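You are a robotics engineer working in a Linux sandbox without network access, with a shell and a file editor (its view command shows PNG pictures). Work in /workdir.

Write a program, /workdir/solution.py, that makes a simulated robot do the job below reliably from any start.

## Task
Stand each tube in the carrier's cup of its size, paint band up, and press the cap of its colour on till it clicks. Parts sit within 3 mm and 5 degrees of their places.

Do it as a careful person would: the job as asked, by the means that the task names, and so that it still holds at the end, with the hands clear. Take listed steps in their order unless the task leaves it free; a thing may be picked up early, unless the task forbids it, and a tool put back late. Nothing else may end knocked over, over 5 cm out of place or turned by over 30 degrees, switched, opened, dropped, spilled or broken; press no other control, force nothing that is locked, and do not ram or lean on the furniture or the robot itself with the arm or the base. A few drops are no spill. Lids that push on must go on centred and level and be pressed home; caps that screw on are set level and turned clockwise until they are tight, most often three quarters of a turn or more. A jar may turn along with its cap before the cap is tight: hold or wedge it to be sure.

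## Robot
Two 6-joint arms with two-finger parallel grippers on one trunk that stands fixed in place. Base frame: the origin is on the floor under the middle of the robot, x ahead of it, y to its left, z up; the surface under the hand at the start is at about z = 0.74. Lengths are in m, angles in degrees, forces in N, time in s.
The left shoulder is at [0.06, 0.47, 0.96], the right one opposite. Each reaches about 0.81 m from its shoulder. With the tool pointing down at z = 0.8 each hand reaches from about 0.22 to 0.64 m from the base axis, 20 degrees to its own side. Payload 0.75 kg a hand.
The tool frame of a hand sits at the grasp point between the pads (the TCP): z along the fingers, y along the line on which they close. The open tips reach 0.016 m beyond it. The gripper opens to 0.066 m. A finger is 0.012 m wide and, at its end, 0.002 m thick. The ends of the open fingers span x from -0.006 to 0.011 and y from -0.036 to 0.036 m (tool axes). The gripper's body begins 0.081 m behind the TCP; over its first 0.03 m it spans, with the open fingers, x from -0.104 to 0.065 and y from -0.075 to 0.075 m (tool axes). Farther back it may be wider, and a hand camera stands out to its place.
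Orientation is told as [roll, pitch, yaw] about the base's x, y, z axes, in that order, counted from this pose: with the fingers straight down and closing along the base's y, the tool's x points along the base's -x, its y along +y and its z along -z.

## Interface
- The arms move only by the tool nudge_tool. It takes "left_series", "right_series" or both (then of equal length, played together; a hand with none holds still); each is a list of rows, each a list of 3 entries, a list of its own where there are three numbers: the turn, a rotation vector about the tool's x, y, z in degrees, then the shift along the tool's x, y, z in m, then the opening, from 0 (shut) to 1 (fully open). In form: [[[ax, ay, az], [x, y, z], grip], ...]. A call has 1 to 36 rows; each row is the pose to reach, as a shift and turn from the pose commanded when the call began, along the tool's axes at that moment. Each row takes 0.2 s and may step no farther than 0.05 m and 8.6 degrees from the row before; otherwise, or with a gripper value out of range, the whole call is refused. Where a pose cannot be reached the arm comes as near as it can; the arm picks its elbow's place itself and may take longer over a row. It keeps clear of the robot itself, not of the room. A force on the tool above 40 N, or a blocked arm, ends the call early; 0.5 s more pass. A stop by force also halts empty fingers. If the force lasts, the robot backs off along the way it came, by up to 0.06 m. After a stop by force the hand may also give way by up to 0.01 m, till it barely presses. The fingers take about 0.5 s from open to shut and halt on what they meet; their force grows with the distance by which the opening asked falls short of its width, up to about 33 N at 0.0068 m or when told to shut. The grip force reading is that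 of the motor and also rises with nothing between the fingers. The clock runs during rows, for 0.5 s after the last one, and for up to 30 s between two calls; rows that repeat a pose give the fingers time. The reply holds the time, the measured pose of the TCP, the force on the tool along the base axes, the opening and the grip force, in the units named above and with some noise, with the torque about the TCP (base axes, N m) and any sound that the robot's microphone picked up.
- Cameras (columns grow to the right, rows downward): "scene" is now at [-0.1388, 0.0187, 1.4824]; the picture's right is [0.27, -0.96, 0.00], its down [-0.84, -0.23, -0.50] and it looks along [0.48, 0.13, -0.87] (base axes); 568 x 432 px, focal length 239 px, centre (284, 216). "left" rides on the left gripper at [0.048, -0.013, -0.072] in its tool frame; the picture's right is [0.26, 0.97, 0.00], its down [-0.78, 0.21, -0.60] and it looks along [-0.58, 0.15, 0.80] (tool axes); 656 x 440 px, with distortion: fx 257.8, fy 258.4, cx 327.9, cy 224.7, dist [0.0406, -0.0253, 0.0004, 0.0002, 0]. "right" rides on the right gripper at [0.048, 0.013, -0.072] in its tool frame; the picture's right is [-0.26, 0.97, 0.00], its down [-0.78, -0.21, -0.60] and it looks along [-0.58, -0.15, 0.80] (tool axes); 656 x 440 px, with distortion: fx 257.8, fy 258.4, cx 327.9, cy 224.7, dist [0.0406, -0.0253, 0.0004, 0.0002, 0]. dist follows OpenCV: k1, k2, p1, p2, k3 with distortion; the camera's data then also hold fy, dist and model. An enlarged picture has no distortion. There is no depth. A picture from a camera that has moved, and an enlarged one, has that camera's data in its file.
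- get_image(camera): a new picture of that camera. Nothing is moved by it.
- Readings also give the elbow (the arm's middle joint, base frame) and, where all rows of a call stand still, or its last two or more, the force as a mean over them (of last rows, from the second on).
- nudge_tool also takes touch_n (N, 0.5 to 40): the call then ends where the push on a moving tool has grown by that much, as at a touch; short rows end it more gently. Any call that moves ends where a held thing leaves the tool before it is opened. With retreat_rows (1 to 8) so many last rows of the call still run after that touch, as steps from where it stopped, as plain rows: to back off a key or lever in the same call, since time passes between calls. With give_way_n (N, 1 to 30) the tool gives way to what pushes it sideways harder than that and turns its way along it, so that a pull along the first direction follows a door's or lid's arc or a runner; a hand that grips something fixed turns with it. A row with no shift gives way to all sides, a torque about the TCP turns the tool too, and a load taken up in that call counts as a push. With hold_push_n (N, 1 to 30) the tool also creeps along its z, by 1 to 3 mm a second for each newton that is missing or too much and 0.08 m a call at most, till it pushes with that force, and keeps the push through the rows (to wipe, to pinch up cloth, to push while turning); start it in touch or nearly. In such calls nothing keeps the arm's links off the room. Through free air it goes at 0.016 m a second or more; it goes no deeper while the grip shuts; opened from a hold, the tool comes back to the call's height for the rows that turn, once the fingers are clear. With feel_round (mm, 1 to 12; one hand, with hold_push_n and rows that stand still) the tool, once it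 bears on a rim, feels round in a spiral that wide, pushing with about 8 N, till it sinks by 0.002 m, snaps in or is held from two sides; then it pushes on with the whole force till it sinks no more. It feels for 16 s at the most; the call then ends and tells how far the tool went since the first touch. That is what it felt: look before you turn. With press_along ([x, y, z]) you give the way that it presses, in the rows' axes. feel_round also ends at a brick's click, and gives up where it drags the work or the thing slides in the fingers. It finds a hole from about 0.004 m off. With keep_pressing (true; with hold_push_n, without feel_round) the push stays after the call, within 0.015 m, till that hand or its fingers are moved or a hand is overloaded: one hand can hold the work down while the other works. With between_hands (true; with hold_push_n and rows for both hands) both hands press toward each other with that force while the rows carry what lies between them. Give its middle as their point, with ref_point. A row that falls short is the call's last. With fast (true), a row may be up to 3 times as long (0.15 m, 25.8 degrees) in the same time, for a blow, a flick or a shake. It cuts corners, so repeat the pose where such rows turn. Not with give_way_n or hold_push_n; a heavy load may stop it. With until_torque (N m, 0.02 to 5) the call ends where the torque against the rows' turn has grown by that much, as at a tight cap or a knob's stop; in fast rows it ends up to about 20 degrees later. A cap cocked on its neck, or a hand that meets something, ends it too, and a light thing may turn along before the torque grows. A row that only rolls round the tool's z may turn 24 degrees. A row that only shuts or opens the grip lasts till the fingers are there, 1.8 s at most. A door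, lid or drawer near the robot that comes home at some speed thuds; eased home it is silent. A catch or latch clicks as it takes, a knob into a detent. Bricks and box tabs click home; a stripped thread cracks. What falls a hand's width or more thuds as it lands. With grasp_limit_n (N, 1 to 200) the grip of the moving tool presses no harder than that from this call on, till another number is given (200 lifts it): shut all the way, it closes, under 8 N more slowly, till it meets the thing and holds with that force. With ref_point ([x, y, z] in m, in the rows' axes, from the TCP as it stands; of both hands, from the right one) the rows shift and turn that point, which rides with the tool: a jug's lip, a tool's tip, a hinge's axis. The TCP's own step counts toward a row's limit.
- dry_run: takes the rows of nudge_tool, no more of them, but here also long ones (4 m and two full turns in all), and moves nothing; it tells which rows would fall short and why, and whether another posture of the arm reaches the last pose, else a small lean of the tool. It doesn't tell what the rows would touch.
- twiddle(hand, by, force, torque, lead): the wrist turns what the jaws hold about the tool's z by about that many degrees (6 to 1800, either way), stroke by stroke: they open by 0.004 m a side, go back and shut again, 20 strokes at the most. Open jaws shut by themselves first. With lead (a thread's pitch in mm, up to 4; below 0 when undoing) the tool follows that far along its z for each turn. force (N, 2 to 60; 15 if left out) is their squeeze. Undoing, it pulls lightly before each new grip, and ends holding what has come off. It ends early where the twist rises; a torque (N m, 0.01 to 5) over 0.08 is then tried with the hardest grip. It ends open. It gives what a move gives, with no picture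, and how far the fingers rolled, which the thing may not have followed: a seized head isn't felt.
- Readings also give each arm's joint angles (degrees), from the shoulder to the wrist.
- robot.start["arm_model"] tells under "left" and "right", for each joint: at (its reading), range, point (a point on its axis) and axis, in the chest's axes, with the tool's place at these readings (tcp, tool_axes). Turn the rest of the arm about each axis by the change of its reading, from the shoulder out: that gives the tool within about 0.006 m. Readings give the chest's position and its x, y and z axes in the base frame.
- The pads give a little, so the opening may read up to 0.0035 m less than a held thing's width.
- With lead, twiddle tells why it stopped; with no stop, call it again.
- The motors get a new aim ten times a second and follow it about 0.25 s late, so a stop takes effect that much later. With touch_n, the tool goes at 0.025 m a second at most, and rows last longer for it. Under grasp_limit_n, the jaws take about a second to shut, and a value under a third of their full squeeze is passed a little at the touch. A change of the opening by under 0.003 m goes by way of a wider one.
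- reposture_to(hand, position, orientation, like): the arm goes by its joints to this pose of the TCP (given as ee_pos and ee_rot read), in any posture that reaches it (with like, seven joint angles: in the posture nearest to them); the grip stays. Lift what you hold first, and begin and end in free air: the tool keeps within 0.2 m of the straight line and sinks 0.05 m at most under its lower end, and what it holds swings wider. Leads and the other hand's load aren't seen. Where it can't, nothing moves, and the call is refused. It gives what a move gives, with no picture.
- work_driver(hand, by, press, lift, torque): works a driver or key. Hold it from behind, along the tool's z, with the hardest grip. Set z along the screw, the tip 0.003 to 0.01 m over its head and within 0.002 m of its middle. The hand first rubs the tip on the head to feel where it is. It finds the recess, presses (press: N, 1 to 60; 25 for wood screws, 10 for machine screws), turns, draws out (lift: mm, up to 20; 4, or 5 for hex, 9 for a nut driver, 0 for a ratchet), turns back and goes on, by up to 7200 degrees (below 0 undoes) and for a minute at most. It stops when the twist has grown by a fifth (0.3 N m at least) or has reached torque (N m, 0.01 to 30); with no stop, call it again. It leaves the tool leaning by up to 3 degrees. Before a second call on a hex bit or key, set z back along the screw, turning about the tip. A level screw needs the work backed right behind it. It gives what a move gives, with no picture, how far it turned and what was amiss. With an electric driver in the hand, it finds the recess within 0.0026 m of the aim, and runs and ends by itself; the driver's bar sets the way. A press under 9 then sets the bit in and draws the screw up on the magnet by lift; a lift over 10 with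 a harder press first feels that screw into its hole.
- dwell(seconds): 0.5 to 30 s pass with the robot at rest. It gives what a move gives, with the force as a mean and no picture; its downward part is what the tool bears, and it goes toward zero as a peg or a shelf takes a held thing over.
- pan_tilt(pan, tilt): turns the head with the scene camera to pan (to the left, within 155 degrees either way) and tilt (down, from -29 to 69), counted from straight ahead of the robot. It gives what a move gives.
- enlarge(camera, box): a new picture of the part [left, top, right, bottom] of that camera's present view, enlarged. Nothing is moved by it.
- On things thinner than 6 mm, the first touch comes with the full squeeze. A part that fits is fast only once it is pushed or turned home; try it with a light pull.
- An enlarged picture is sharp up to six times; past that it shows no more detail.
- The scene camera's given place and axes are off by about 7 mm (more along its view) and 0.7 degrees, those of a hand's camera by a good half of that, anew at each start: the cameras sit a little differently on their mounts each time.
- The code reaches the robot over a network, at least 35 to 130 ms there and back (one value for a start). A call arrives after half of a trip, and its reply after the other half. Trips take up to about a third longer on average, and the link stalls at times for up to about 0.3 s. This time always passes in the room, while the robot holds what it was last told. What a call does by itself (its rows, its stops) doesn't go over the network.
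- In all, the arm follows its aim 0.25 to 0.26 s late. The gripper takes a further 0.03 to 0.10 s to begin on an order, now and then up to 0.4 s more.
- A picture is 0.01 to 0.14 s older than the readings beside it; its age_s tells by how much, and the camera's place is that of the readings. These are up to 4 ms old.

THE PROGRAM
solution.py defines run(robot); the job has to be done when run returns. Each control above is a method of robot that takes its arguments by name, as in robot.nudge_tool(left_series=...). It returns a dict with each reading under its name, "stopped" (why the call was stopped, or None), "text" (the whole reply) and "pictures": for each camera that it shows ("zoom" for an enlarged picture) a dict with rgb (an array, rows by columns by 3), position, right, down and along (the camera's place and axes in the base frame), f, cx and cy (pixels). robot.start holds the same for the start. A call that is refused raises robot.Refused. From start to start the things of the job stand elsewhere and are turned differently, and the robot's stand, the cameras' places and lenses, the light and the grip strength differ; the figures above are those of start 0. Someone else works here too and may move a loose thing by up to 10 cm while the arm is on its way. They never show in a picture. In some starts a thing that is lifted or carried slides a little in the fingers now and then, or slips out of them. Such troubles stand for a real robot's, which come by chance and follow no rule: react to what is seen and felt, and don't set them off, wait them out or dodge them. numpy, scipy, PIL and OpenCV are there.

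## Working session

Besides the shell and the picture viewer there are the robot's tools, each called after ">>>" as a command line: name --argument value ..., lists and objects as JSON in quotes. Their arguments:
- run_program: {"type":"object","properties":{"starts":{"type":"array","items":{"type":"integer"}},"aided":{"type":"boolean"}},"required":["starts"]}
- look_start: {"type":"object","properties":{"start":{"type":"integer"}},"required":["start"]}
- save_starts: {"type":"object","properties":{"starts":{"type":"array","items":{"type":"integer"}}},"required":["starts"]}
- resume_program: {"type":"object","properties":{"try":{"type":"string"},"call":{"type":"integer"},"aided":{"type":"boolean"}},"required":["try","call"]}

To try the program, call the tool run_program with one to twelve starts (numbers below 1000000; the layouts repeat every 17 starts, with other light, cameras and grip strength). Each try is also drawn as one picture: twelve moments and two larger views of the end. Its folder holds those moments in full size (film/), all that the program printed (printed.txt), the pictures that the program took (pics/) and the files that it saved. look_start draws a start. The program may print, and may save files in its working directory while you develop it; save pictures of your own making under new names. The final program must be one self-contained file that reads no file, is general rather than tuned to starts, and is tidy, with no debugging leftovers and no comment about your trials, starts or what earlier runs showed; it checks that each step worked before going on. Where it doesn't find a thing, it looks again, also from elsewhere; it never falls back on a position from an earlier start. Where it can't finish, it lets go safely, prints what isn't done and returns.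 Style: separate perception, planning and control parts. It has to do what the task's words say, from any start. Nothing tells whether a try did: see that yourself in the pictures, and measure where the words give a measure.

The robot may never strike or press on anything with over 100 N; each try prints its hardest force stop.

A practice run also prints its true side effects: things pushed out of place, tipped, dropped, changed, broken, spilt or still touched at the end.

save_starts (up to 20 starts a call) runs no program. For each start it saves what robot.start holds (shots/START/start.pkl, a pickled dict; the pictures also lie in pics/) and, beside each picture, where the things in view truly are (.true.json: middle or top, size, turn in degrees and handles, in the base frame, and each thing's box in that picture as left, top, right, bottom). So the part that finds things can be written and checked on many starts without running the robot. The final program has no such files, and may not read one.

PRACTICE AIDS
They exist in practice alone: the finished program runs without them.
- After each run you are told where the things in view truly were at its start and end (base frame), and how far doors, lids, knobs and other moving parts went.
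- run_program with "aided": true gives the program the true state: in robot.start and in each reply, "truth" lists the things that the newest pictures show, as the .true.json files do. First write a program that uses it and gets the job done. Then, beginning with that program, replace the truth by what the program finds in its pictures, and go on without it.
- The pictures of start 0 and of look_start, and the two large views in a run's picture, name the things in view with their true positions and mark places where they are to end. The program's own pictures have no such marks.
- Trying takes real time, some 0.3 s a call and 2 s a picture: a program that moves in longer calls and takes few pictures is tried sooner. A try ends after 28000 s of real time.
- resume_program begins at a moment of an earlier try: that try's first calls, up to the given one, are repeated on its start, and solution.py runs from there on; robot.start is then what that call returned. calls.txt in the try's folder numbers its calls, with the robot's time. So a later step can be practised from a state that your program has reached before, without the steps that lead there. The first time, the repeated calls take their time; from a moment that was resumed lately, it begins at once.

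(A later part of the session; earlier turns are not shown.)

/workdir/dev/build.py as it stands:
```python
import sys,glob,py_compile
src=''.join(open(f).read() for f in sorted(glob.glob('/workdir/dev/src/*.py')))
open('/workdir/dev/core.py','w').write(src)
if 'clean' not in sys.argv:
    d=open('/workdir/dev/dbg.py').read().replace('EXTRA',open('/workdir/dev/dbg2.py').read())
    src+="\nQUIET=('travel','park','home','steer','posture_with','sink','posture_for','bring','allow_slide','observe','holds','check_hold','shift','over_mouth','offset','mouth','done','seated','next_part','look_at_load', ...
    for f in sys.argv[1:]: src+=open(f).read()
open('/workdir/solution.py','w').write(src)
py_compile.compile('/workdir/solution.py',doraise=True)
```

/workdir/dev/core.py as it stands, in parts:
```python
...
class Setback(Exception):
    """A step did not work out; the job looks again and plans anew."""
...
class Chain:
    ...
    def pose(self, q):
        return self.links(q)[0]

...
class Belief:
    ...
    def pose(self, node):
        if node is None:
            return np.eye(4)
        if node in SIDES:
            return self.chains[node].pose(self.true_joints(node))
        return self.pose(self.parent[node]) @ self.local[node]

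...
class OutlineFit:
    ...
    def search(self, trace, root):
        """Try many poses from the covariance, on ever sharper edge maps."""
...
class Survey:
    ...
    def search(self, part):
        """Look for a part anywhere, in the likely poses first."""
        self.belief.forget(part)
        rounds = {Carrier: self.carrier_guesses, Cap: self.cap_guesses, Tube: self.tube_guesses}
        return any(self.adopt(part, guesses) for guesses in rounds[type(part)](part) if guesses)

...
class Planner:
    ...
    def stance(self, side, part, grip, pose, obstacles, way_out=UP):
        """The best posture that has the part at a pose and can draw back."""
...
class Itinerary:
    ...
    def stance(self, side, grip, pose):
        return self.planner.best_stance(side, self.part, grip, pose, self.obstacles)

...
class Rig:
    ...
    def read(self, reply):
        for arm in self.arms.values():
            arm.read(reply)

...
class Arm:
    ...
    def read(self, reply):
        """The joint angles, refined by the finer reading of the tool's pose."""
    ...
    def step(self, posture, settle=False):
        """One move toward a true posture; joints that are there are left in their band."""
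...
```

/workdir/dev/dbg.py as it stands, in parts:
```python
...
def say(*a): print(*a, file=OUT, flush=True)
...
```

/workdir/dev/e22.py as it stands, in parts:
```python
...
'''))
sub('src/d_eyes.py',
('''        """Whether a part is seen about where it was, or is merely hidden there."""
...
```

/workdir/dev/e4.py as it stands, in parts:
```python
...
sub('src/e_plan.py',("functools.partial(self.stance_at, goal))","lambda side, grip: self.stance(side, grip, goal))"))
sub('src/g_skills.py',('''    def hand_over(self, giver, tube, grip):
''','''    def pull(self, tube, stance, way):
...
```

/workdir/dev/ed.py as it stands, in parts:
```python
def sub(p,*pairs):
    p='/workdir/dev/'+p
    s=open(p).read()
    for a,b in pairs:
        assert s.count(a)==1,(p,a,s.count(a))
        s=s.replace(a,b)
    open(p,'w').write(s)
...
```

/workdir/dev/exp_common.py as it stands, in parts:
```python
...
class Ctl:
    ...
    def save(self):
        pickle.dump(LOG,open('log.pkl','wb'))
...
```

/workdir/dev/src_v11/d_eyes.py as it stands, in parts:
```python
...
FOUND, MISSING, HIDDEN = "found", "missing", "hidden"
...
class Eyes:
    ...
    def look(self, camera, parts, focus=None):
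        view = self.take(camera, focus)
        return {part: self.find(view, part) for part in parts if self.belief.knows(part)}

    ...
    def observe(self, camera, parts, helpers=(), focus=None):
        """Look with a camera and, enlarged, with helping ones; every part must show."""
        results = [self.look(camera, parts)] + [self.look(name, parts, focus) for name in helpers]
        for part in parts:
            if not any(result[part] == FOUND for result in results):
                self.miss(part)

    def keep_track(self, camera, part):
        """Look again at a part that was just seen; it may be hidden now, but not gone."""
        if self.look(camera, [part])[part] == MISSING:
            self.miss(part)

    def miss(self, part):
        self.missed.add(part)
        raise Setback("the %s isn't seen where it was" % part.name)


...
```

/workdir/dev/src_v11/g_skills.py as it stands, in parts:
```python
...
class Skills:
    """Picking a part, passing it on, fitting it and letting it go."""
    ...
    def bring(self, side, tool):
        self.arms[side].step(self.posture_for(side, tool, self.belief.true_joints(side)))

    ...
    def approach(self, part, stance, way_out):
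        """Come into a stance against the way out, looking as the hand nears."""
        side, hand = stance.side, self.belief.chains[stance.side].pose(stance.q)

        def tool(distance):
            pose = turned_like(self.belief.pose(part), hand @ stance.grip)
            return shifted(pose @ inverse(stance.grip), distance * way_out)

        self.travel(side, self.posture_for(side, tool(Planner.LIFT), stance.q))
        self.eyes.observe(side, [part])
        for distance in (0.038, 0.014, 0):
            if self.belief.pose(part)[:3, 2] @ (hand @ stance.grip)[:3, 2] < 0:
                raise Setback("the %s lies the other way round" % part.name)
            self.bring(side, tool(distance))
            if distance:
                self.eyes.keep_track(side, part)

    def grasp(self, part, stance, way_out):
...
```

```bash
cd /workdir/dev; python3 - <<'E'
from ed import sub
sub('src/d_eyes.py',
('''        """Look again at a part that was just seen; it may be hidden now, but not gone."""
        if self.look(camera, [part])[part] == MISSING:
            self.miss(part)
''','''        """Whether a part shows; it may be hidden or outside the picture, but not gone."""
        result = self.look(camera, [part])[part]
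        if result == MISSING:
            self.miss(part)
        return result == FOUND
'''))
sub('src/g_skills.py',
('''        """Come into a stance against the way out, looking as the hand nears."""
''','''        """Come into a stance against the way out, looking before each step.

        A part that isn't in view from afar has to show after the first step.
        """
'''),
('''        self.eyes.observe(side, [part])
        for distance in (0.038, 0.014, 0):
            if self.belief.pose(part)[:3, 2] @ (hand @ stance.grip)[:3, 2] < 0:
                raise Setback("the %s lies the other way round" % part.name)
            self.bring(side, tool(distance))
            if distance:
                self.eyes.keep_track(side, part)
''','''        seen = False
        for steps, distance in enumerate((0.038, 0.014, 0)):
            seen |= self.eyes.keep_track(side, part)
            if steps and not seen:
                self.eyes.miss(part)
            if self.belief.pose(part)[:3, 2] @ (hand @ stance.grip)[:3, 2] < 0:
                raise Setback("the %s lies the other way round" % part.name)
            self.bring(side, tool(distance))
'''))
E
cat > weak.py <<'E'


# practice only: the first press of each cap is left out, so that the fingertips have to push it home
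_press = Skills.press
def _weak(self, side, cap, forces, clicks):
    if forces[0] == 12:
        say('   ## NO FIRST PRESS', cap.name); forces = ()
    _press(self, side, cap, forces, clicks)
Skills.press = _weak
E
python3 build.py weak.py; sed -n 1,200p dbg.py
```

```text
# ======================= practice-only instrumentation =======================
import pickle, time, traceback, copy, os
np.set_printoptions(precision=2, suppress=True, linewidth=200)
OUT = None
DBG = dict(n=0, real=0, truth={}, looks=[], calls=[], job=None, pics=0)
def say(*a): print(*a, file=OUT, flush=True)
def truth_pose(part):
    t = DBG['truth'].get(part.name)
    if t is None: return None
    c = np.array(t['centre'], float)
    if isinstance(part, Carrier):
        R = rotation(0, 0, t['yaw'] * DEG)
        return pose_of(np.r_[c[:2], TABLE] + R @ (0, 0.006, 0), R)
    return pose_of(c)
def note_truth(reply):
    for t in reply.get('truth', []) or []:
        n = t['name']
        if n == 'tube carrier': n = 'carrier'
        elif n.endswith('banded tube'): n = n.split()[0] + ' tube'
        elif n == 'end cap':
            n = {26: 'yellow', 31: 'red', 36: 'blue', 41: 'green'}.get(int(round(t['size'][0] * 1000)), '?') + ' cap'
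        else: continue
        old = DBG['truth'].get(n)
        job = DBG['job']
        if old and job and length(np.array(old['centre']) - t['centre']) > 0.012:
            part = [p for p in job.parts if p.name == n]
            if part and job.belief.parent.get(part[0]) not in SIDES: say('   ## MOVED', DBG['n'], n, old['centre'], '->', t['centre'], t['yaw'], t['tilt'])
        DBG['truth'][n] = t
def err(belief, part):
    T = truth_pose(part)
    if T is None or not belief.knows(part): return ''
    return 'err %s tilt %s/%.1f' % ((belief.pose(part)[:3, 3] - T[:3, 3]) * 1000, DBG['truth'][part.name]['tilt'], lean_of(belief.pose(part)) / DEG)
def wrap(cls, name, before=None, after=None):
    f = getattr(cls, name)
    def g(self, *a, **k):
        if before: before(self, *a, **k)
        r = f(self, *a, **k)
        if after: after(self, r, *a, **k)
        return r
    setattr(cls, name, g)
def _call(self, r, name, **k):
    DBG['n'] += 1; DBG['real'] += 1
    note_truth(r)
    DBG['force'] = {s: r[s + '_contact_force'] for s in SIDES if s + '_contact_force' in r} or DBG.get('force')
    DBG['calls'].append(dict(n=DBG['n'], name=name, kw=k, r={a: b for a, b in r.items() if a not in ('pictures', 'text')}))
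    if r.get('stopped'): say('   ## STOP', DBG['n'], name, r['stopped'])
    if r.get('heard'): say('   ## heard', DBG['n'], r['heard'])
wrap(Rig, 'call', after=_call)
def _admit(self, view, camera, picture):
    view.n = DBG['n']; view.meta = {a: b for a, b in picture.items() if a != 'rgb'}
wrap(Eyes, 'admit', after=_admit)
def _sight_before(self, view, part, leeway=None):
    DBG['snap'] = pickle.dumps(self.belief.__dict__) if False else None
def overlay(eyes, view, part, s):
    if not hasattr(view, 'canvas'): view.canvas = np.ascontiguousarray(view.rgb[:, :, ::-1].astype(np.uint8))
    fit = OutlineFit(view, part, eyes.hider(view, part)); tr = fit.trace(s.pose)
    if not tr.count: return
    off, found = fit.find_edges(tr, 1.5 * max(1.0, np.median(tr.scale) / 4000))
    for p, o, f, sc in zip(tr.pixels, off, found, tr.scale):
        cv2.circle(view.canvas, tuple(int(v) for v in p * 16), 14, (0, 255, 0) if f and abs(o) < 1.7 * np.hypot(.45, .00015 * sc) else (255, 0, 255), -1, cv2.LINE_AA, 4)
    os.makedirs('ov', exist_ok=True); cv2.imwrite('ov/%03d_%s.jpg' % (view.n, view.node[1]), view.canvas, [1, 92])
    return tr.count
def _sight(self, s, view, part, leeway=None):
    DBG['last'] = (view, part, s, leeway is not None)
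    if DBG.get('infind') and s is not None and not self.convincing(s):
        say('      poor', view.n, view.node[1], part.name, 'seen %.2f share %.2f surprise %.1f' % (s.seen, s.share, s.surprise))
wrap(Eyes, 'sight', after=_sight)
def _find_before(self, view, part, *a):
    DBG['infind'] = True
    b = self.belief
    DBG['looks'].append(dict(n=view.n, camera=view.node[1], meta=view.meta, part=part.name, joints=copy.deepcopy(b.joints), openings=dict(b.openings),
        errors=copy.deepcopy(b.errors), expect=b.expect(part, view.node), cam=b.pose(view.node), layout={p.name: T for p, T in b.layout().items()},
        parents={p.name: getattr(b.parent[p], 'name', b.parent[p]) for p in b.layout()}, truth=copy.deepcopy(DBG['truth'])))
    DBG['prev'] = b.expect(part, view.node)[0]
def _find(self, r, view, part, *a):
    DBG['infind'] = False
    _, _, s, wide = DBG['last']; DBG['looks'][-1].update(result=r, sighting=None if s is None else tuple(s))
    if s is None: return
    cnt = overlay(self, view, part, s)
    d = (self.belief.pose(view.node)[:3, :3] @ (s.pose[:3, 3] - DBG['prev'][:3, 3])) * 1000
    say('    ', view.n, view.node[1], part.name, r + (' WIDE' if wide else ''), 'n', cnt, 'share %.2f sur %.1f' % (s.share, s.surprise), 'innov', d, err(self.belief, part))
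wrap(Eyes, 'find', _find_before, _find)
def _search(self, r, part):
    say('   search', part.name, r, self.belief.pose(part)[:3, 3] * 1000 if r else '', err(self.belief, part))
    if r: self.confirm(part)
wrap(Survey, 'search', after=_search)
def _init(self, r, robot):
    DBG.update(n=0, real=0, truth={}, looks=[], calls=[], setbacks=0)
    DBG['job'] = self; DBG['start'] = robot.start; note_truth(robot.start)
wrap(Job, '__init__', after=_init)
def arm_report(b):
    for s in SIDES:
        sd = np.sqrt(np.diag(b.covariance))
        say('  ', s, 'off', b.errors[s][0] / DEG, 'sd', sd[b.block[s]][:6] / DEG, 'flex', b.errors[s][1] / DEG)
        if s in b.mounts:
            say('      mount', to_twist(inverse(b.mounts[s]) @ b.local['camera', s]) * np.r_[[1000] * 3, [1 / DEG] * 3], 'sd', sd[b.block['camera', s]] * np.r_[[1000] * 3, [1 / DEG] * 3])
def short(x):
    return getattr(x, 'name', None) or (x if isinstance(x, (str, int, float, Exception)) else '')
for _cls in (Job, Skills):
  for _name in [n for n, f in vars(_cls).items() if callable(f) and not isinstance(f, staticmethod) and not n.startswith('_') and n not in QUIET]:
    def _b(self, *a, _name=_name, **k):
        say('%d [%.0fs cpu %.0f] %s' % (DBG['n'], time.time() - DBG['t0'], time.process_time(), _name), *[short(x) for x in a])
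    wrap(_cls, _name, before=_b)
def _observed(self, r, side, parts, helpers=(), focus=None):
    if len(parts) == 2 and self.belief.parent.get(parts[1]) == side:
        part = parts[1]; b = self.belief
        end = carry(b.pose(part), -part.half * UP) - self.mouth(part)
        sd = np.sqrt(np.diag(b.expect(part, parts[0])[1]))[:3] * 1000
        say('   => offset', end * 1000, 'sd', sd, 'lean %.1f' % (lean_of(b.pose(part)) / DEG), 'local', b.local[part][:3, 3] * 1000, 'slant %.1f' % (np.arccos(-b.local[part][2, 2]) / DEG), 'F', DBG['force'][side], 'w %.1f' % (self.arms[side].width * 1000))
wrap(Eyes, 'observe', after=lambda self, r, *a, **k: _observed(DBG['job'].skills, r, *a, **k))
def _brought(self, r, side, tool):
    now = self.belief.pose(side)
    say('      step', DBG['n'], 'miss', (now[:3, 3] - tool[:3, 3]) * 1000, 'turn', tool[:3, :3] @ to_twist(inverse(tool) @ now)[3:] / DEG, 'F', DBG['force'][side])
wrap(Skills, 'bring', after=_brought)
def _ran(self, r, start, posture):
    b = self.belief; now = b.pose(self.side); tool = self.chain.pose(posture)
    say('      runup', DBG['n'], 'miss', (now[:3, 3] - tool[:3, 3]) * 1000, 'dq', (posture - start) / DEG, 'q', posture / DEG)
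wrap(Arm, 'run_up', after=_ran)
def _sunk(self, r, side, part, gap):
    end = carry(self.belief.pose(part), -part.half * UP) - self.mouth(part)
    say('      sunk', DBG['n'], part.name, 'to %.1f' % (gap * 1000), end * 1000, 'F', DBG['force'][side])
wrap(Skills, 'sink', after=_sunk)
wrap(Job, 'calibrate', after=lambda self, r, side: arm_report(self.belief))
def node_name(n): return getattr(n, 'name', n)
def dump_state(job, *a):
    b = job.belief; os.makedirs('st', exist_ok=True)
    S = dict(start={k: (v if k != 'pictures' else {c: {a: b for a, b in p.items() if a != 'rgb'} for c, p in v.items()}) for k, v in DBG['start'].items()},
        belief={k: getattr(b, k) for k in ('joints', 'openings', 'errors', 'mounts', 'fixtures', 'covariance')},
        parent={node_name(k): node_name(v) for k, v in b.parent.items()}, local={node_name(k): v for k, v in b.local.items()},
        arms={s: {k: getattr(a, k) for k in ('q', 'aim', 'width', 'trims', 'opening')} for s, a in job.rig.arms.items()},
        order=[c.colour for c in job.order], truth=DBG['truth'], n=DBG['n'], real=DBG['real'], clicked=[p.name for p in job.skills.clicked])
    DBG['dumped'] = True
    pickle.dump(S, open('st/%04d.pkl' % DBG['real'], 'wb'))
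wrap(Job, 'advance', before=dump_state); wrap(Job, 'take_stock', before=dump_state)
def _note(self, r, part, setback):
    DBG['setbacks'] = DBG.get('setbacks', 0) + 1
    if DBG['setbacks'] > DBG.get('limit', 14): raise SystemExit('too many setbacks (practice limit)')
wrap(Job, 'note', after=_note)
EXTRA
_run = run
def run(robot):
    global OUT
    DBG['t0'] = time.time(); OUT = open('out.txt', 'w')
    try:
        _run(robot)
    except BaseException:
        say(traceback.format_exc()); raise
    finally:
        say('end', DBG['n'], 'calls', round(time.time() - DBG['t0']), 's', 'cpu %.0f' % time.process_time(), 'peak MB', __import__('resource').getrusage(0).ru_maxrss // 1024)
        if DBG['job']: arm_report(DBG['job'].belief)
        pickle.dump(dict(looks=DBG['looks'], calls=DBG['calls']), open('log.pkl', 'wb'))
```

>>> run_program --starts '[654321,232,225,220,219,221,231,223]' --aided true

```text
start 654321: the program ran to its end; ended at 755 s after 806 calls; force stops 0; side effects: none; picture: runs/052_start654321/film.png
truly, at the start (base frame, m): tube carrier middle [0.566, 0.005, 0.763], turned 157.0 degrees; yellow banded tube middle [0.39, 0.342, 0.766], turned -90.0 degrees; red banded tube middle [0.39, 0.214, 0.77], turned -90.0 degrees; blue banded tube middle [0.39, 0.406, 0.773], turned -90.0 degrees; green banded tube middle [0.39, 0.278, 0.777], turned -90.0 degrees; end cap middle [0.494, -0.139, 0.75], turned -143.0 degrees; end cap middle [0.271, -0.12, 0.75], turned -142.0 degrees; end cap middle [0.371, -0.087, 0.75], turned 62.0 degrees; end cap middle [0.313, 0.025, 0.75], turned 60.0 degrees
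truly, at the end (base frame, m): tube carrier middle [0.566, 0.004, 0.763], turned 157.0 degrees; yellow banded tube middle [0.66, -0.043, 0.813], turned -30.0 degrees; red banded tube middle [0.6, -0.017, 0.813], turned -154.0 degrees; blue banded tube middle [0.536, 0.011, 0.813], turned -162.0 degrees; green banded tube middle [0.467, 0.041, 0.813], turned -135.0 degrees; end cap middle [0.66, -0.043, 0.871], turned 143.0 degrees; end cap middle [0.6, -0.017, 0.871], turned 115.0 degrees; end cap middle [0.536, 0.011, 0.871], turned 50.0 degrees; end cap middle [0.467, 0.041, 0.871], turned -16.0 degrees
All tubes stand and all caps clicked.

start 232: the program ran to its end; ended at 770 s after 875 calls; force stops 0; side effects: none; picture: runs/052_start232/film.png
truly, at the start (base frame, m): tube carrier middle [0.643, -0.16, 0.763], turned -179.0 degrees; yellow banded tube middle [0.44, 0.392, 0.766], turned -90.0 degrees; red banded tube middle [0.44, 0.264, 0.77], turned -90.0 degrees; blue banded tube middle [0.44, 0.456, 0.773], turned -90.0 degrees; green banded tube middle [0.44, 0.328, 0.777], turned -90.0 degrees; end cap middle [0.484, -0.032, 0.75], turned -176.0 degrees; end cap middle [0.479, -0.32, 0.75], turned -9.0 degrees; end cap middle [0.321, -0.075, 0.75], turned -63.0 degrees; end cap middle [0.301, -0.254, 0.75], turned 77.0 degrees
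truly, at the end (base frame, m): tube carrier middle [0.643, -0.159, 0.763], turned -179.0 degrees; yellow banded tube middle [0.748, -0.164, 0.813], turned -47.0 degrees; red banded tube middle [0.683, -0.165, 0.813], turned 151.0 degrees; blue banded tube middle [0.612, -0.166, 0.813], turned 140.0 degrees; green banded tube middle [0.538, -0.166, 0.813], turned 141.0 degrees; end cap middle [0.748, -0.164, 0.871], turned 134.0 degrees; end cap middle [0.683, -0.165, 0.871], turned -8.0 degrees; end cap middle [0.612, -0.166, 0.871], turned 26.0 degrees; end cap middle [0.538, -0.166, 0.871], turned -82.0 degrees
All tubes stand and all caps clicked.

start 225: the program ran to its end; ended at 805 s after 914 calls; force stops 0; side effects: none; picture: runs/052_start225/film.png
truly, at the start (base frame, m): tube carrier middle [0.634, -0.173, 0.763], turned 30.0 degrees; yellow banded tube middle [0.44, 0.292, 0.766], turned -90.0 degrees; red banded tube middle [0.44, 0.164, 0.77], turned -90.0 degrees; blue banded tube middle [0.44, 0.356, 0.773], turned -90.0 degrees; green banded tube middle [0.44, 0.228, 0.777], turned -90.0 degrees; end cap middle [0.685, -0.387, 0.75], turned -52.0 degrees; end cap middle [0.305, -0.207, 0.75], turned 16.0 degrees; end cap middle [0.503, -0.446, 0.75], turned 113.0 degrees; end cap middle [0.366, -0.061, 0.75], turned -9.0 degrees
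truly, at the end (base frame, m): tube carrier middle [0.634, -0.172, 0.763], turned 30.0 degrees; yellow banded tube middle [0.54, -0.219, 0.813], turned -39.0 degrees; red banded tube middle [0.596, -0.187, 0.813], turned 143.0 degrees; blue banded tube middle [0.657, -0.152, 0.813], turned 161.0 degrees; green banded tube middle [0.722, -0.115, 0.813], turned 121.0 degrees; end cap middle [0.54, -0.219, 0.871], turned -30.0 degrees; end cap middle [0.596, -0.187, 0.871], turned -156.0 degrees; end cap middle [0.657, -0.152, 0.871], turned -96.0 degrees; end cap middle [0.722, -0.115, 0.871], turned -28.0 degrees
All tubes stand and all caps clicked.

start 220: the program ran to its end; ended at 827 s after 856 calls; force stops 0; side effects: none; picture: runs/052_start220/film.png
truly, at the start (base frame, m): tube carrier middle [0.601, -0.112, 0.763], turned 142.0 degrees; yellow banded tube middle [0.44, 0.242, 0.766], turned -90.0 degrees; red banded tube middle [0.44, 0.114, 0.77], turned -90.0 degrees; blue banded tube middle [0.44, 0.306, 0.773], turned -90.0 degrees; green banded tube middle [0.44, 0.178, 0.777], turned -90.0 degrees; end cap middle [0.415, -0.404, 0.75], turned -38.0 degrees; end cap middle [0.457, -0.327, 0.75], turned -70.0 degrees; end cap middle [0.414, -0.178, 0.75], turned -160.0 degrees; end cap middle [0.373, 0.006, 0.75], turned 9.0 degrees
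truly, at the end (base frame, m): tube carrier middle [0.602, -0.111, 0.763], turned 142.0 degrees; yellow banded tube middle [0.681, -0.18, 0.813], turned -15.0 degrees; red banded tube middle [0.629, -0.141, 0.813], turned 119.0 degrees; blue banded tube middle [0.574, -0.098, 0.813], turned 149.0 degrees; green banded tube middle [0.515, -0.052, 0.813], turned -160.0 degrees; end cap middle [0.681, -0.18, 0.871], turned -167.0 degrees; end cap middle [0.629, -0.141, 0.871], turned 150.0 degrees; end cap middle [0.574, -0.098, 0.871], turned -39.0 degrees; end cap middle [0.515, -0.052, 0.871], turned 11.0 degrees
All tubes stand and all caps clicked.

start 219: the program ran to its end; ended at 863 s after 915 calls; force stops 0; side effects: none; picture: runs/052_start219/film.png
truly, at the start (base frame, m): tube carrier middle [0.571, 0.064, 0.763], turned -124.0 degrees; yellow banded tube middle [0.49, 0.392, 0.766], turned -90.0 degrees; red banded tube middle [0.49, 0.264, 0.77], turned -90.0 degrees; blue banded tube middle [0.49, 0.456, 0.773], turned -90.0 degrees; green banded tube middle [0.49, 0.328, 0.777], turned -90.0 degrees; end cap middle [0.57, -0.153, 0.75], turned -156.0 degrees; end cap middle [0.493, -0.247, 0.75], turned -53.0 degrees; end cap middle [0.39, -0.043, 0.75], turned 8.0 degrees; end cap middle [0.49, -0.416, 0.75], turned -137.0 degrees
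truly, at the end (base frame, m): tube carrier middle [0.571, 0.064, 0.763], turned -124.0 degrees; yellow banded tube middle [0.635, 0.147, 0.813], turned 78.0 degrees; red banded tube middle [0.598, 0.094, 0.813], turned -125.0 degrees; blue banded tube middle [0.559, 0.036, 0.813], turned -135.0 degrees; green banded tube middle [0.516, -0.026, 0.813], turned -89.0 degrees; end cap middle [0.635, 0.147, 0.871], turned -163.0 degrees; end cap middle [0.598, 0.094, 0.871], turned 21.0 degrees; end cap middle [0.559, 0.036, 0.871], turned 62.0 degrees; end cap middle [0.516, -0.026, 0.871], turned 57.0 degrees
Setback: the left arm was stopped: stopped (left hand): the held thing left the tool; the commanded pose is now the measured one
All tubes stand and all caps clicked.

start 221: the program ran to its end; ended at 760 s after 786 calls; force stops 0; side effects: none; picture: runs/052_start221/film.png
truly, at the start (base frame, m): tube carrier middle [0.391, 0.06, 0.763], turned -93.0 degrees; yellow banded tube middle [0.34, 0.392, 0.766], turned -90.0 degrees; red banded tube middle [0.34, 0.264, 0.77], turned -90.0 degrees; blue banded tube middle [0.34, 0.456, 0.773], turned -90.0 degrees; green banded tube middle [0.34, 0.328, 0.777], turned -90.0 degrees; end cap middle [0.335, -0.129, 0.75], turned 92.0 degrees; end cap middle [0.383, -0.328, 0.75], turned 136.0 degrees; end cap middle [0.283, -0.054, 0.75], turned -11.0 degrees; end cap middle [0.533, -0.067, 0.75], turned 142.0 degrees
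truly, at the end (base frame, m): tube carrier middle [0.391, 0.06, 0.763], turned -93.0 degrees; yellow banded tube middle [0.402, 0.165, 0.813], turned 47.0 degrees; red banded tube middle [0.399, 0.1, 0.813], turned -132.0 degrees; blue banded tube middle [0.396, 0.03, 0.813], turned -142.0 degrees; green banded tube middle [0.392, -0.045, 0.813], turned -142.0 degrees; end cap middle [0.402, 0.165, 0.871], turned -11.0 degrees; end cap middle [0.399, 0.1, 0.871], turned -24.0 degrees; end cap middle [0.396, 0.03, 0.871], turned -24.0 degrees; end cap middle [0.392, -0.045, 0.871], turned 160.0 degrees
Setback: the red cap isn't seen where it was
All tubes stand and all caps clicked.

start 231: the program ran to its end; ended at 815 s after 850 calls; force stops 0; side effects: none; picture: runs/052_start231/film.png
truly, at the start (base frame, m): tube carrier middle [0.593, 0.089, 0.763], turned -123.0 degrees; yellow banded tube middle [0.39, 0.392, 0.766], turned -90.0 degrees; red banded tube middle [0.39, 0.264, 0.77], turned -90.0 degrees; blue banded tube middle [0.39, 0.456, 0.773], turned -90.0 degrees; green banded tube middle [0.39, 0.328, 0.777], turned -90.0 degrees; end cap middle [0.537, -0.099, 0.75], turned 8.0 degrees; end cap middle [0.594, -0.121, 0.75], turned 144.0 degrees; end cap middle [0.302, -0.261, 0.75], turned -74.0 degrees; end cap middle [0.424, -0.139, 0.75], turned -101.0 degrees
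truly, at the end (base frame, m): tube carrier middle [0.593, 0.089, 0.763], turned -123.0 degrees; yellow banded tube middle [0.654, 0.174, 0.813], turned 66.0 degrees; red banded tube middle [0.62, 0.119, 0.813], turned -123.0 degrees; blue banded tube middle [0.582, 0.06, 0.813], turned -131.0 degrees; green banded tube middle [0.542, -0.003, 0.813], turned -113.0 degrees; end cap middle [0.654, 0.174, 0.871], turned -6.0 degrees; end cap middle [0.62, 0.119, 0.871], turned 113.0 degrees; end cap middle [0.582, 0.06, 0.871], turned 74.0 degrees; end cap middle [0.542, -0.003, 0.871], turned 166.0 degrees
All tubes stand and all caps clicked.

start 223: the program ran to its end; ended at 775 s after 865 calls; force stops 0; side effects: none; picture: runs/052_start223/film.png
truly, at the start (base frame, m): tube carrier middle [0.548, 0.013, 0.763], turned -176.0 degrees; yellow banded tube middle [0.34, 0.342, 0.766], turned -90.0 degrees; red banded tube middle [0.34, 0.214, 0.77], turned -90.0 degrees; blue banded tube middle [0.34, 0.406, 0.773], turned -90.0 degrees; green banded tube middle [0.34, 0.278, 0.777], turned -90.0 degrees; end cap middle [0.345, -0.178, 0.75], turned 99.0 degrees; end cap middle [0.342, -0.117, 0.75], turned -44.0 degrees; end cap middle [0.29, -0.419, 0.75], turned 140.0 degrees; end cap middle [0.363, -0.292, 0.75], turned 124.0 degrees
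truly, at the end (base frame, m): tube carrier middle [0.548, 0.013, 0.763], turned -176.0 degrees; yellow banded tube middle [0.653, 0.015, 0.813], turned 62.0 degrees; red banded tube middle [0.588, 0.01, 0.813], turned -146.0 degrees; blue banded tube middle [0.518, 0.005, 0.813], turned -134.0 degrees; green banded tube middle [0.443, -0.001, 0.813], turned -136.0 degrees; end cap middle [0.653, 0.015, 0.871], turned -69.0 degrees; end cap middle [0.588, 0.01, 0.871], turned -49.0 degrees; end cap middle [0.518, 0.005, 0.871], turned 45.0 degrees; end cap middle [0.443, -0.001, 0.871], turned -11.0 degrees
Setback: the yellow tube isn't seen where it was
All tubes stand and all caps clicked.
```

```bash
cd /workdir/runs; for r in 052_*; do echo == $r push $(grep -c "push_home" $r/out.txt); grep -E "push_home|## heard|## NO FIRST|MOVED|STOP|note " $r/out.txt | cut -c1-150; done; sed -n '/push_home yellow/,/heard/p' 052_start654321/out.txt | cut -c1-180
```

```text
== 052_start219 push 4
   ## NO FIRST PRESS yellow cap
291 [242s cpu 34] push_home yellow cap 
   ## heard 309 snap
   ## NO FIRST PRESS blue cap
453 [391s cpu 40] push_home blue cap 
   ## heard 471 snap
   ## NO FIRST PRESS red cap
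678 [605s cpu 56] push_home red cap 
   ## heard 697 snap
   ## heard 722 thud
   ## STOP 723 reposture_to stopped (left hand): the held thing left the tool; the commanded pose is now the measured one
723 [641s cpu 57] note green tube the left arm was stopped: stopped (left hand): the held thing left the tool; the commanded pose is now the measured 
   ## NO FIRST PRESS green cap
885 [778s cpu 66] push_home green cap 
   ## heard 903 snap
== 052_start220 push 4
   ## NO FIRST PRESS yellow cap
269 [224s cpu 27] push_home yellow cap 
   ## heard 286 snap
   ## NO FIRST PRESS red cap
469 [431s cpu 34] push_home red cap 
   ## heard 487 snap
   ## NO FIRST PRESS blue cap
657 [619s cpu 42] push_home blue cap 
   ## heard 676 snap
   ## NO FIRST PRESS green cap
819 [766s cpu 48] push_home green cap 
   ## heard 838 snap
== 052_start221 push 4
   ## NO FIRST PRESS green cap
246 [211s cpu 34] push_home green cap 
   ## heard 263 snap
   ## NO FIRST PRESS blue cap
403 [357s cpu 40] push_home blue cap 
   ## heard 419 snap
   ## MOVED 496 red cap [0.383, -0.328, 0.75] -> [0.34, -0.307, 0.751] 146.0 1
   ## MOVED 497 red cap [0.34, -0.307, 0.751] -> [0.305, -0.291, 0.75] 148.0 0
499 [449s cpu 44] note red cap the red cap isn't seen where it was
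   ## NO FIRST PRESS red cap
584 [538s cpu 52] push_home red cap 
   ## heard 601 snap
   ## NO FIRST PRESS yellow cap
752 [689s cpu 58] push_home yellow cap 
   ## heard 775 snap
== 052_start223 push 4
122 [109s cpu 25] note yellow tube the yellow tube isn't seen where it was
   ## NO FIRST PRESS yellow cap
342 [302s cpu 51] push_home yellow cap 
   ## heard 363 snap
   ## NO FIRST PRESS red cap
504 [456s cpu 56] push_home red cap 
   ## heard 523 snap
   ## NO FIRST PRESS blue cap
671 [610s cpu 62] push_home blue cap 
   ## heard 692 snap
   ## NO FIRST PRESS green cap
837 [749s cpu 68] push_home green cap 
   ## heard 853 snap
== 052_start225 push 4
   ## NO FIRST PRESS green cap
299 [241s cpu 33] push_home green cap 
   ## heard 318 snap
   ## NO FIRST PRESS blue cap
499 [434s cpu 40] push_home blue cap 
   ## heard 515 snap
   ## NO FIRST PRESS red cap
691 [619s cpu 47] push_home red cap 
   ## heard 707 snap
   ## NO FIRST PRESS yellow cap
877 [788s cpu 53] push_home yellow cap 
   ## heard 899 snap
== 052_start231 push 4
   ## NO FIRST PRESS yellow cap
292 [249s cpu 36] push_home yellow cap 
   ## heard 308 snap
   ## NO FIRST PRESS blue cap
453 [403s cpu 42] push_home blue cap 
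   ## heard 475 snap
   ## NO FIRST PRESS red cap
661 [600s cpu 56] push_home red cap 
   ## heard 680 snap
   ## NO FIRST PRESS green cap
817 [736s cpu 61] push_home green cap 
   ## heard 838 snap
== 052_start232 push 4
   ## NO FIRST PRESS yellow cap
268 [211s cpu 25] push_home yellow cap 
   ## heard 288 snap
   ## NO FIRST PRESS red cap
453 [376s cpu 32] push_home red cap 
   ## heard 471 snap
   ## NO FIRST PRESS blue cap
645 [550s cpu 39] push_home blue cap 
   ## heard 661 snap
   ## NO FIRST PRESS green cap
842 [712s cpu 47] push_home green cap 
   ## heard 861 snap
== 052_start654321 push 4
   ## NO FIRST PRESS yellow cap
288 [244s cpu 28] push_home yellow cap 
   ## heard 309 snap
   ## NO FIRST PRESS red cap
470 [421s cpu 35] push_home red cap 
   ## heard 489 snap
   ## NO FIRST PRESS blue cap
623 [568s cpu 41] push_home blue cap 
   ## heard 642 snap
   ## NO FIRST PRESS green cap
775 [699s cpu 47] push_home green cap 
   ## heard 792 snap
288 [244s cpu 28] push_home yellow cap 
      step 301 miss [-0.83  1.05  1.82] turn [ 0.17 -0.01  0.3 ] F [-0.5, 0.9, 2.0]
     303 right yellow cap found n 33 share 0.88 sur 1.0 innov [ 0.46 -0.02  1.3 ] err [-4.09 -3.33 -0.39] tilt 0/0.2
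      step 304 miss [ 0.27 -0.58  0.93] turn [ 0.01  0.07 -0.24] F [0.4, 0.5, 2.8]
     306 right yellow cap found n 58 share 0.98 sur 1.5 innov [-0.58 -0.34  0.47] err [-4.6  -3.38 -0.02] tilt 0/1.0
      step 307 miss [ 0.44 -0.11 -1.17] turn [-0.25  0.19  0.15] F [0.0, 0.3, 1.3]
307 [258s cpu 28] press right yellow cap  0
   ## heard 309 snap
```

```bash
cd /workdir/dev; grep -n "note yellow" ../runs/052_start223/out.txt; awk '/pick yellow tube/{f=1} f{print; n++} n>32{exit}' ../runs/052_start223/out.txt | cut -c1-170; rm -rf src_v12; cp -r src src_v12; python3 build.py clean; cp ../solution.py clean_v5.py; awk 'length>100' ../solution.py | wc -l; diff clean_v4.py clean_v5.py; tail -5 ../solution.py
```

```text
86:122 [109s cpu 25] note yellow tube the yellow tube isn't seen where it was
108 [97s cpu 22] pick yellow tube 
111 [100s cpu 22] grasp yellow tube  
      poor 121 left yellow tube seen 1.00 share 0.65 surprise 1.8
     121 left yellow tube missing WIDE n 188 share 0.68 sur 0.4 innov [-1.57 -0.88 -1.08] err [ 4.34  2.74 -0.88] tilt 90/89.8
   search yellow tube False  
122 [109s cpu 25] note yellow tube the yellow tube isn't seen where it was
122 [109s cpu 25] take_stock
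122 [109s cpu 25] back_off left
122 [109s cpu 25] back_off right
122 [109s cpu 25] survey
     133 scene carrier found n 445 share 0.89 sur 1.4 innov [-2.82 -0.01  3.15] err [6.04 1.74 0.2 ] tilt 0/0.1
   search yellow tube True [345.01 344.28 764.27] err [ 5.01  2.28 -1.73] tilt 90/89.8
     138 scene yellow tube found n 212 share 0.77 sur 0.3 innov [ 1.82  1.37 -2.91] err [ 5.21  2.53 -2.13] tilt 90/89.8
     138 scene red tube found n 236 share 0.87 sur 0.9 innov [ 0.98  0.01 -1.48] err [ 4.56  1.73 -1.01] tilt 90/90.1
     138 scene blue tube found n 260 share 0.82 sur 0.9 innov [ 0.11  0.2  -0.36] err [ 4.27  3.01 -0.99] tilt 90/89.7
     138 scene green tube found n 284 share 0.88 sur 0.4 innov [ 0.2   0.1  -0.19] err [ 4.4   2.21 -1.27] tilt 90/89.7
     139 scene yellow cap found n 58 share 0.88 sur 1.1 innov [-0.16 -0.03 -0.19] err [ 5.65 -0.32  0.3 ] tilt 0/0.1
     139 scene red cap found n 65 share 0.98 sur 0.6 innov [0.03 0.07 0.01] err [5.24 0.19 0.21] tilt 0/0.0
     140 scene blue cap found n 73 share 0.90 sur 0.7 innov [ 0.19  0.07 -0.29] err [ 6.26 -1.36  0.38] tilt 0/0.0
     139 scene green cap found n 81 share 0.96 sur 0.3 innov [ 0.03  0.05 -0.04] err [ 5.62 -0.2   0.17] tilt 0/0.1
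140 [126s cpu 31] advance yellow tube
140 [126s cpu 31] fetch yellow tube
140 [126s cpu 31] pick yellow tube 
140 [126s cpu 31] grasp yellow tube  
     150 left yellow tube found n 188 share 0.70 sur 0.9 innov [-2.21 -1.25 -0.13] err [ 4.31  2.36 -0.56] tilt 90/89.7
      step 151 miss [0.88 0.4  0.92] turn [ 0.13 -0.17 -0.26] F [0.5, 0.3, 1.6]
     153 left yellow tube found n 167 share 0.69 sur 0.5 innov [-0.14  0.15 -0.09] err [ 4.33  2.46 -0.6 ] tilt 90/89.8
      step 154 miss [-0.43  0.15  0.27] turn [ 0.04 -0.01  0.34] F [0.0, -1.9, 0.8]
     156 left yellow tube found n 160 share 0.76 sur 1.0 innov [-0.02 -0.05  0.06] err [ 4.23  2.51 -0.54] tilt 90/89.8
      step 157 miss [-0.13 -0.75 -0.44] turn [-0.26 -0.08 -0.17] F [1.1, -0.5, 1.0]
     162 left yellow tube found n 78 share 0.91 sur 0.8 innov [-1.28  0.31  0.75] err [ 5.47  2.96 -0.03] tilt 90/89.3
162 [139s cpu 32] advance yellow tube
162 [139s cpu 32] deliver left yellow tube
0
989,990c989,991
<         """Look again at a part that was just seen; it may be hidden now, but not gone."""
<         if self.look(camera, [part])[part] == MISSING:
---
>         """Whether a part shows; it may be hidden or outside the picture, but not gone."""
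>         result = self.look(camera, [part])[part]
>         if result == MISSING:
991a993
>         return result == FOUND
1962c1964,1967
<         """Come into a stance against the way out, looking as the hand nears."""
---
>         """Come into a stance against the way out, looking before each step.
> 
>         A part that isn't in view from afar has to show after the first step.
>         """
1970,1971c1975,1979
<         self.eyes.observe(side, [part])
<         for distance in (0.038, 0.014, 0):
---
>         seen = False
>         for steps, distance in enumerate((0.038, 0.014, 0)):
>             seen |= self.eyes.keep_track(side, part)
>             if steps and not seen:
>                 self.eyes.miss(part)
1975,1976d1982
<             if distance:
<                 self.eyes.keep_track(side, part)

def run(robot):
    job = Job(robot)
    job.work()
    job.finish()
```

```bash
cd /workdir/dev; python3 - <<'E'
from PIL import Image
import glob
a=Image.open(glob.glob('/workdir/runs/052_start223/ov/121_*')[0]); b=Image.open(glob.glob('/workdir/runs/052_start223/pics/121_*.png')[0]).convert('RGB')
M=Image.new('RGB',(1312,1760//2*1)); M=Image.new('RGB',(1640,550))
M.paste(a.resize((820,550),Image.LANCZOS),(0,0)); M.paste(b.resize((820,550),Image.LANCZOS),(820,0)); M.save('m.png')
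E
python3 - <<'E'
import re,glob,numpy as np
sh=[]
for f in glob.glob('/workdir/runs/0[45]*/out.txt'):
    L=open(f).read().split('\n')
    for i,l in enumerate(L):
        if re.search(r'\] grasp \w+ tube',l):
            for m in L[i+1:i+4]:
                k=re.search(r'(left|right) (\w+) tube (found|missing).*share ([\d.]+) sur ([\d.]+)',m)
                if k: sh.append((float(k[4]),k[3],k[2],f.split('/')[3])); break
sh.sort(); print(len(sh)); print(sh[:25]); print(np.percentile([s[0] for s in sh],[1,5,25,50]))
E
```

```text
371
[(0.18, 'missing', 'yellow', '049_start210'), (0.21, 'missing', 'yellow', '047_start195'), (0.21, 'missing', 'yellow', '049_start210'), (0.36, 'missing', 'yellow', '047_start195'), (0.39, 'missing', 'yellow', '049_start210'), (0.4, 'missing', 'yellow', '047_start195'), (0.49, 'missing', 'yellow', '049_start214'), (0.66, 'found', 'blue', '043_start172'), (0.68, 'found', 'green', '049_start209'), (0.68, 'missing', 'yellow', '052_start223'), (0.7, 'found', 'red', '047_start194'), (0.7, 'found', 'yellow', '048_start202'), (0.7, 'found', 'yellow', '049_start208'), (0.7, 'found', 'yellow', '049_start212'), (0.7, 'found', 'yellow', '052_start223'), (0.71, 'found', 'blue', '049_start212'), (0.72, 'found', 'green', '049_start208'), (0.73, 'found', 'blue', '043_start170'), (0.73, 'found', 'blue', '044_start175'), (0.73, 'found', 'green', '048_start203'), (0.73, 'found', 'yellow', '047_start190'), (0.74, 'found', 'green', '047_start195'), (0.74, 'found', 'green', '052_start219'), (0.74, 'found', 'yellow', '041_start131'), (0.74, 'found', 'yellow', '041_start140')]
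[0.381 0.73  0.83  0.88 ]Traceback (most recent call last):
  File "<stdin>", line 3, in <module>
IndexError: list index out of range
```

View /workdir/dev/m.png

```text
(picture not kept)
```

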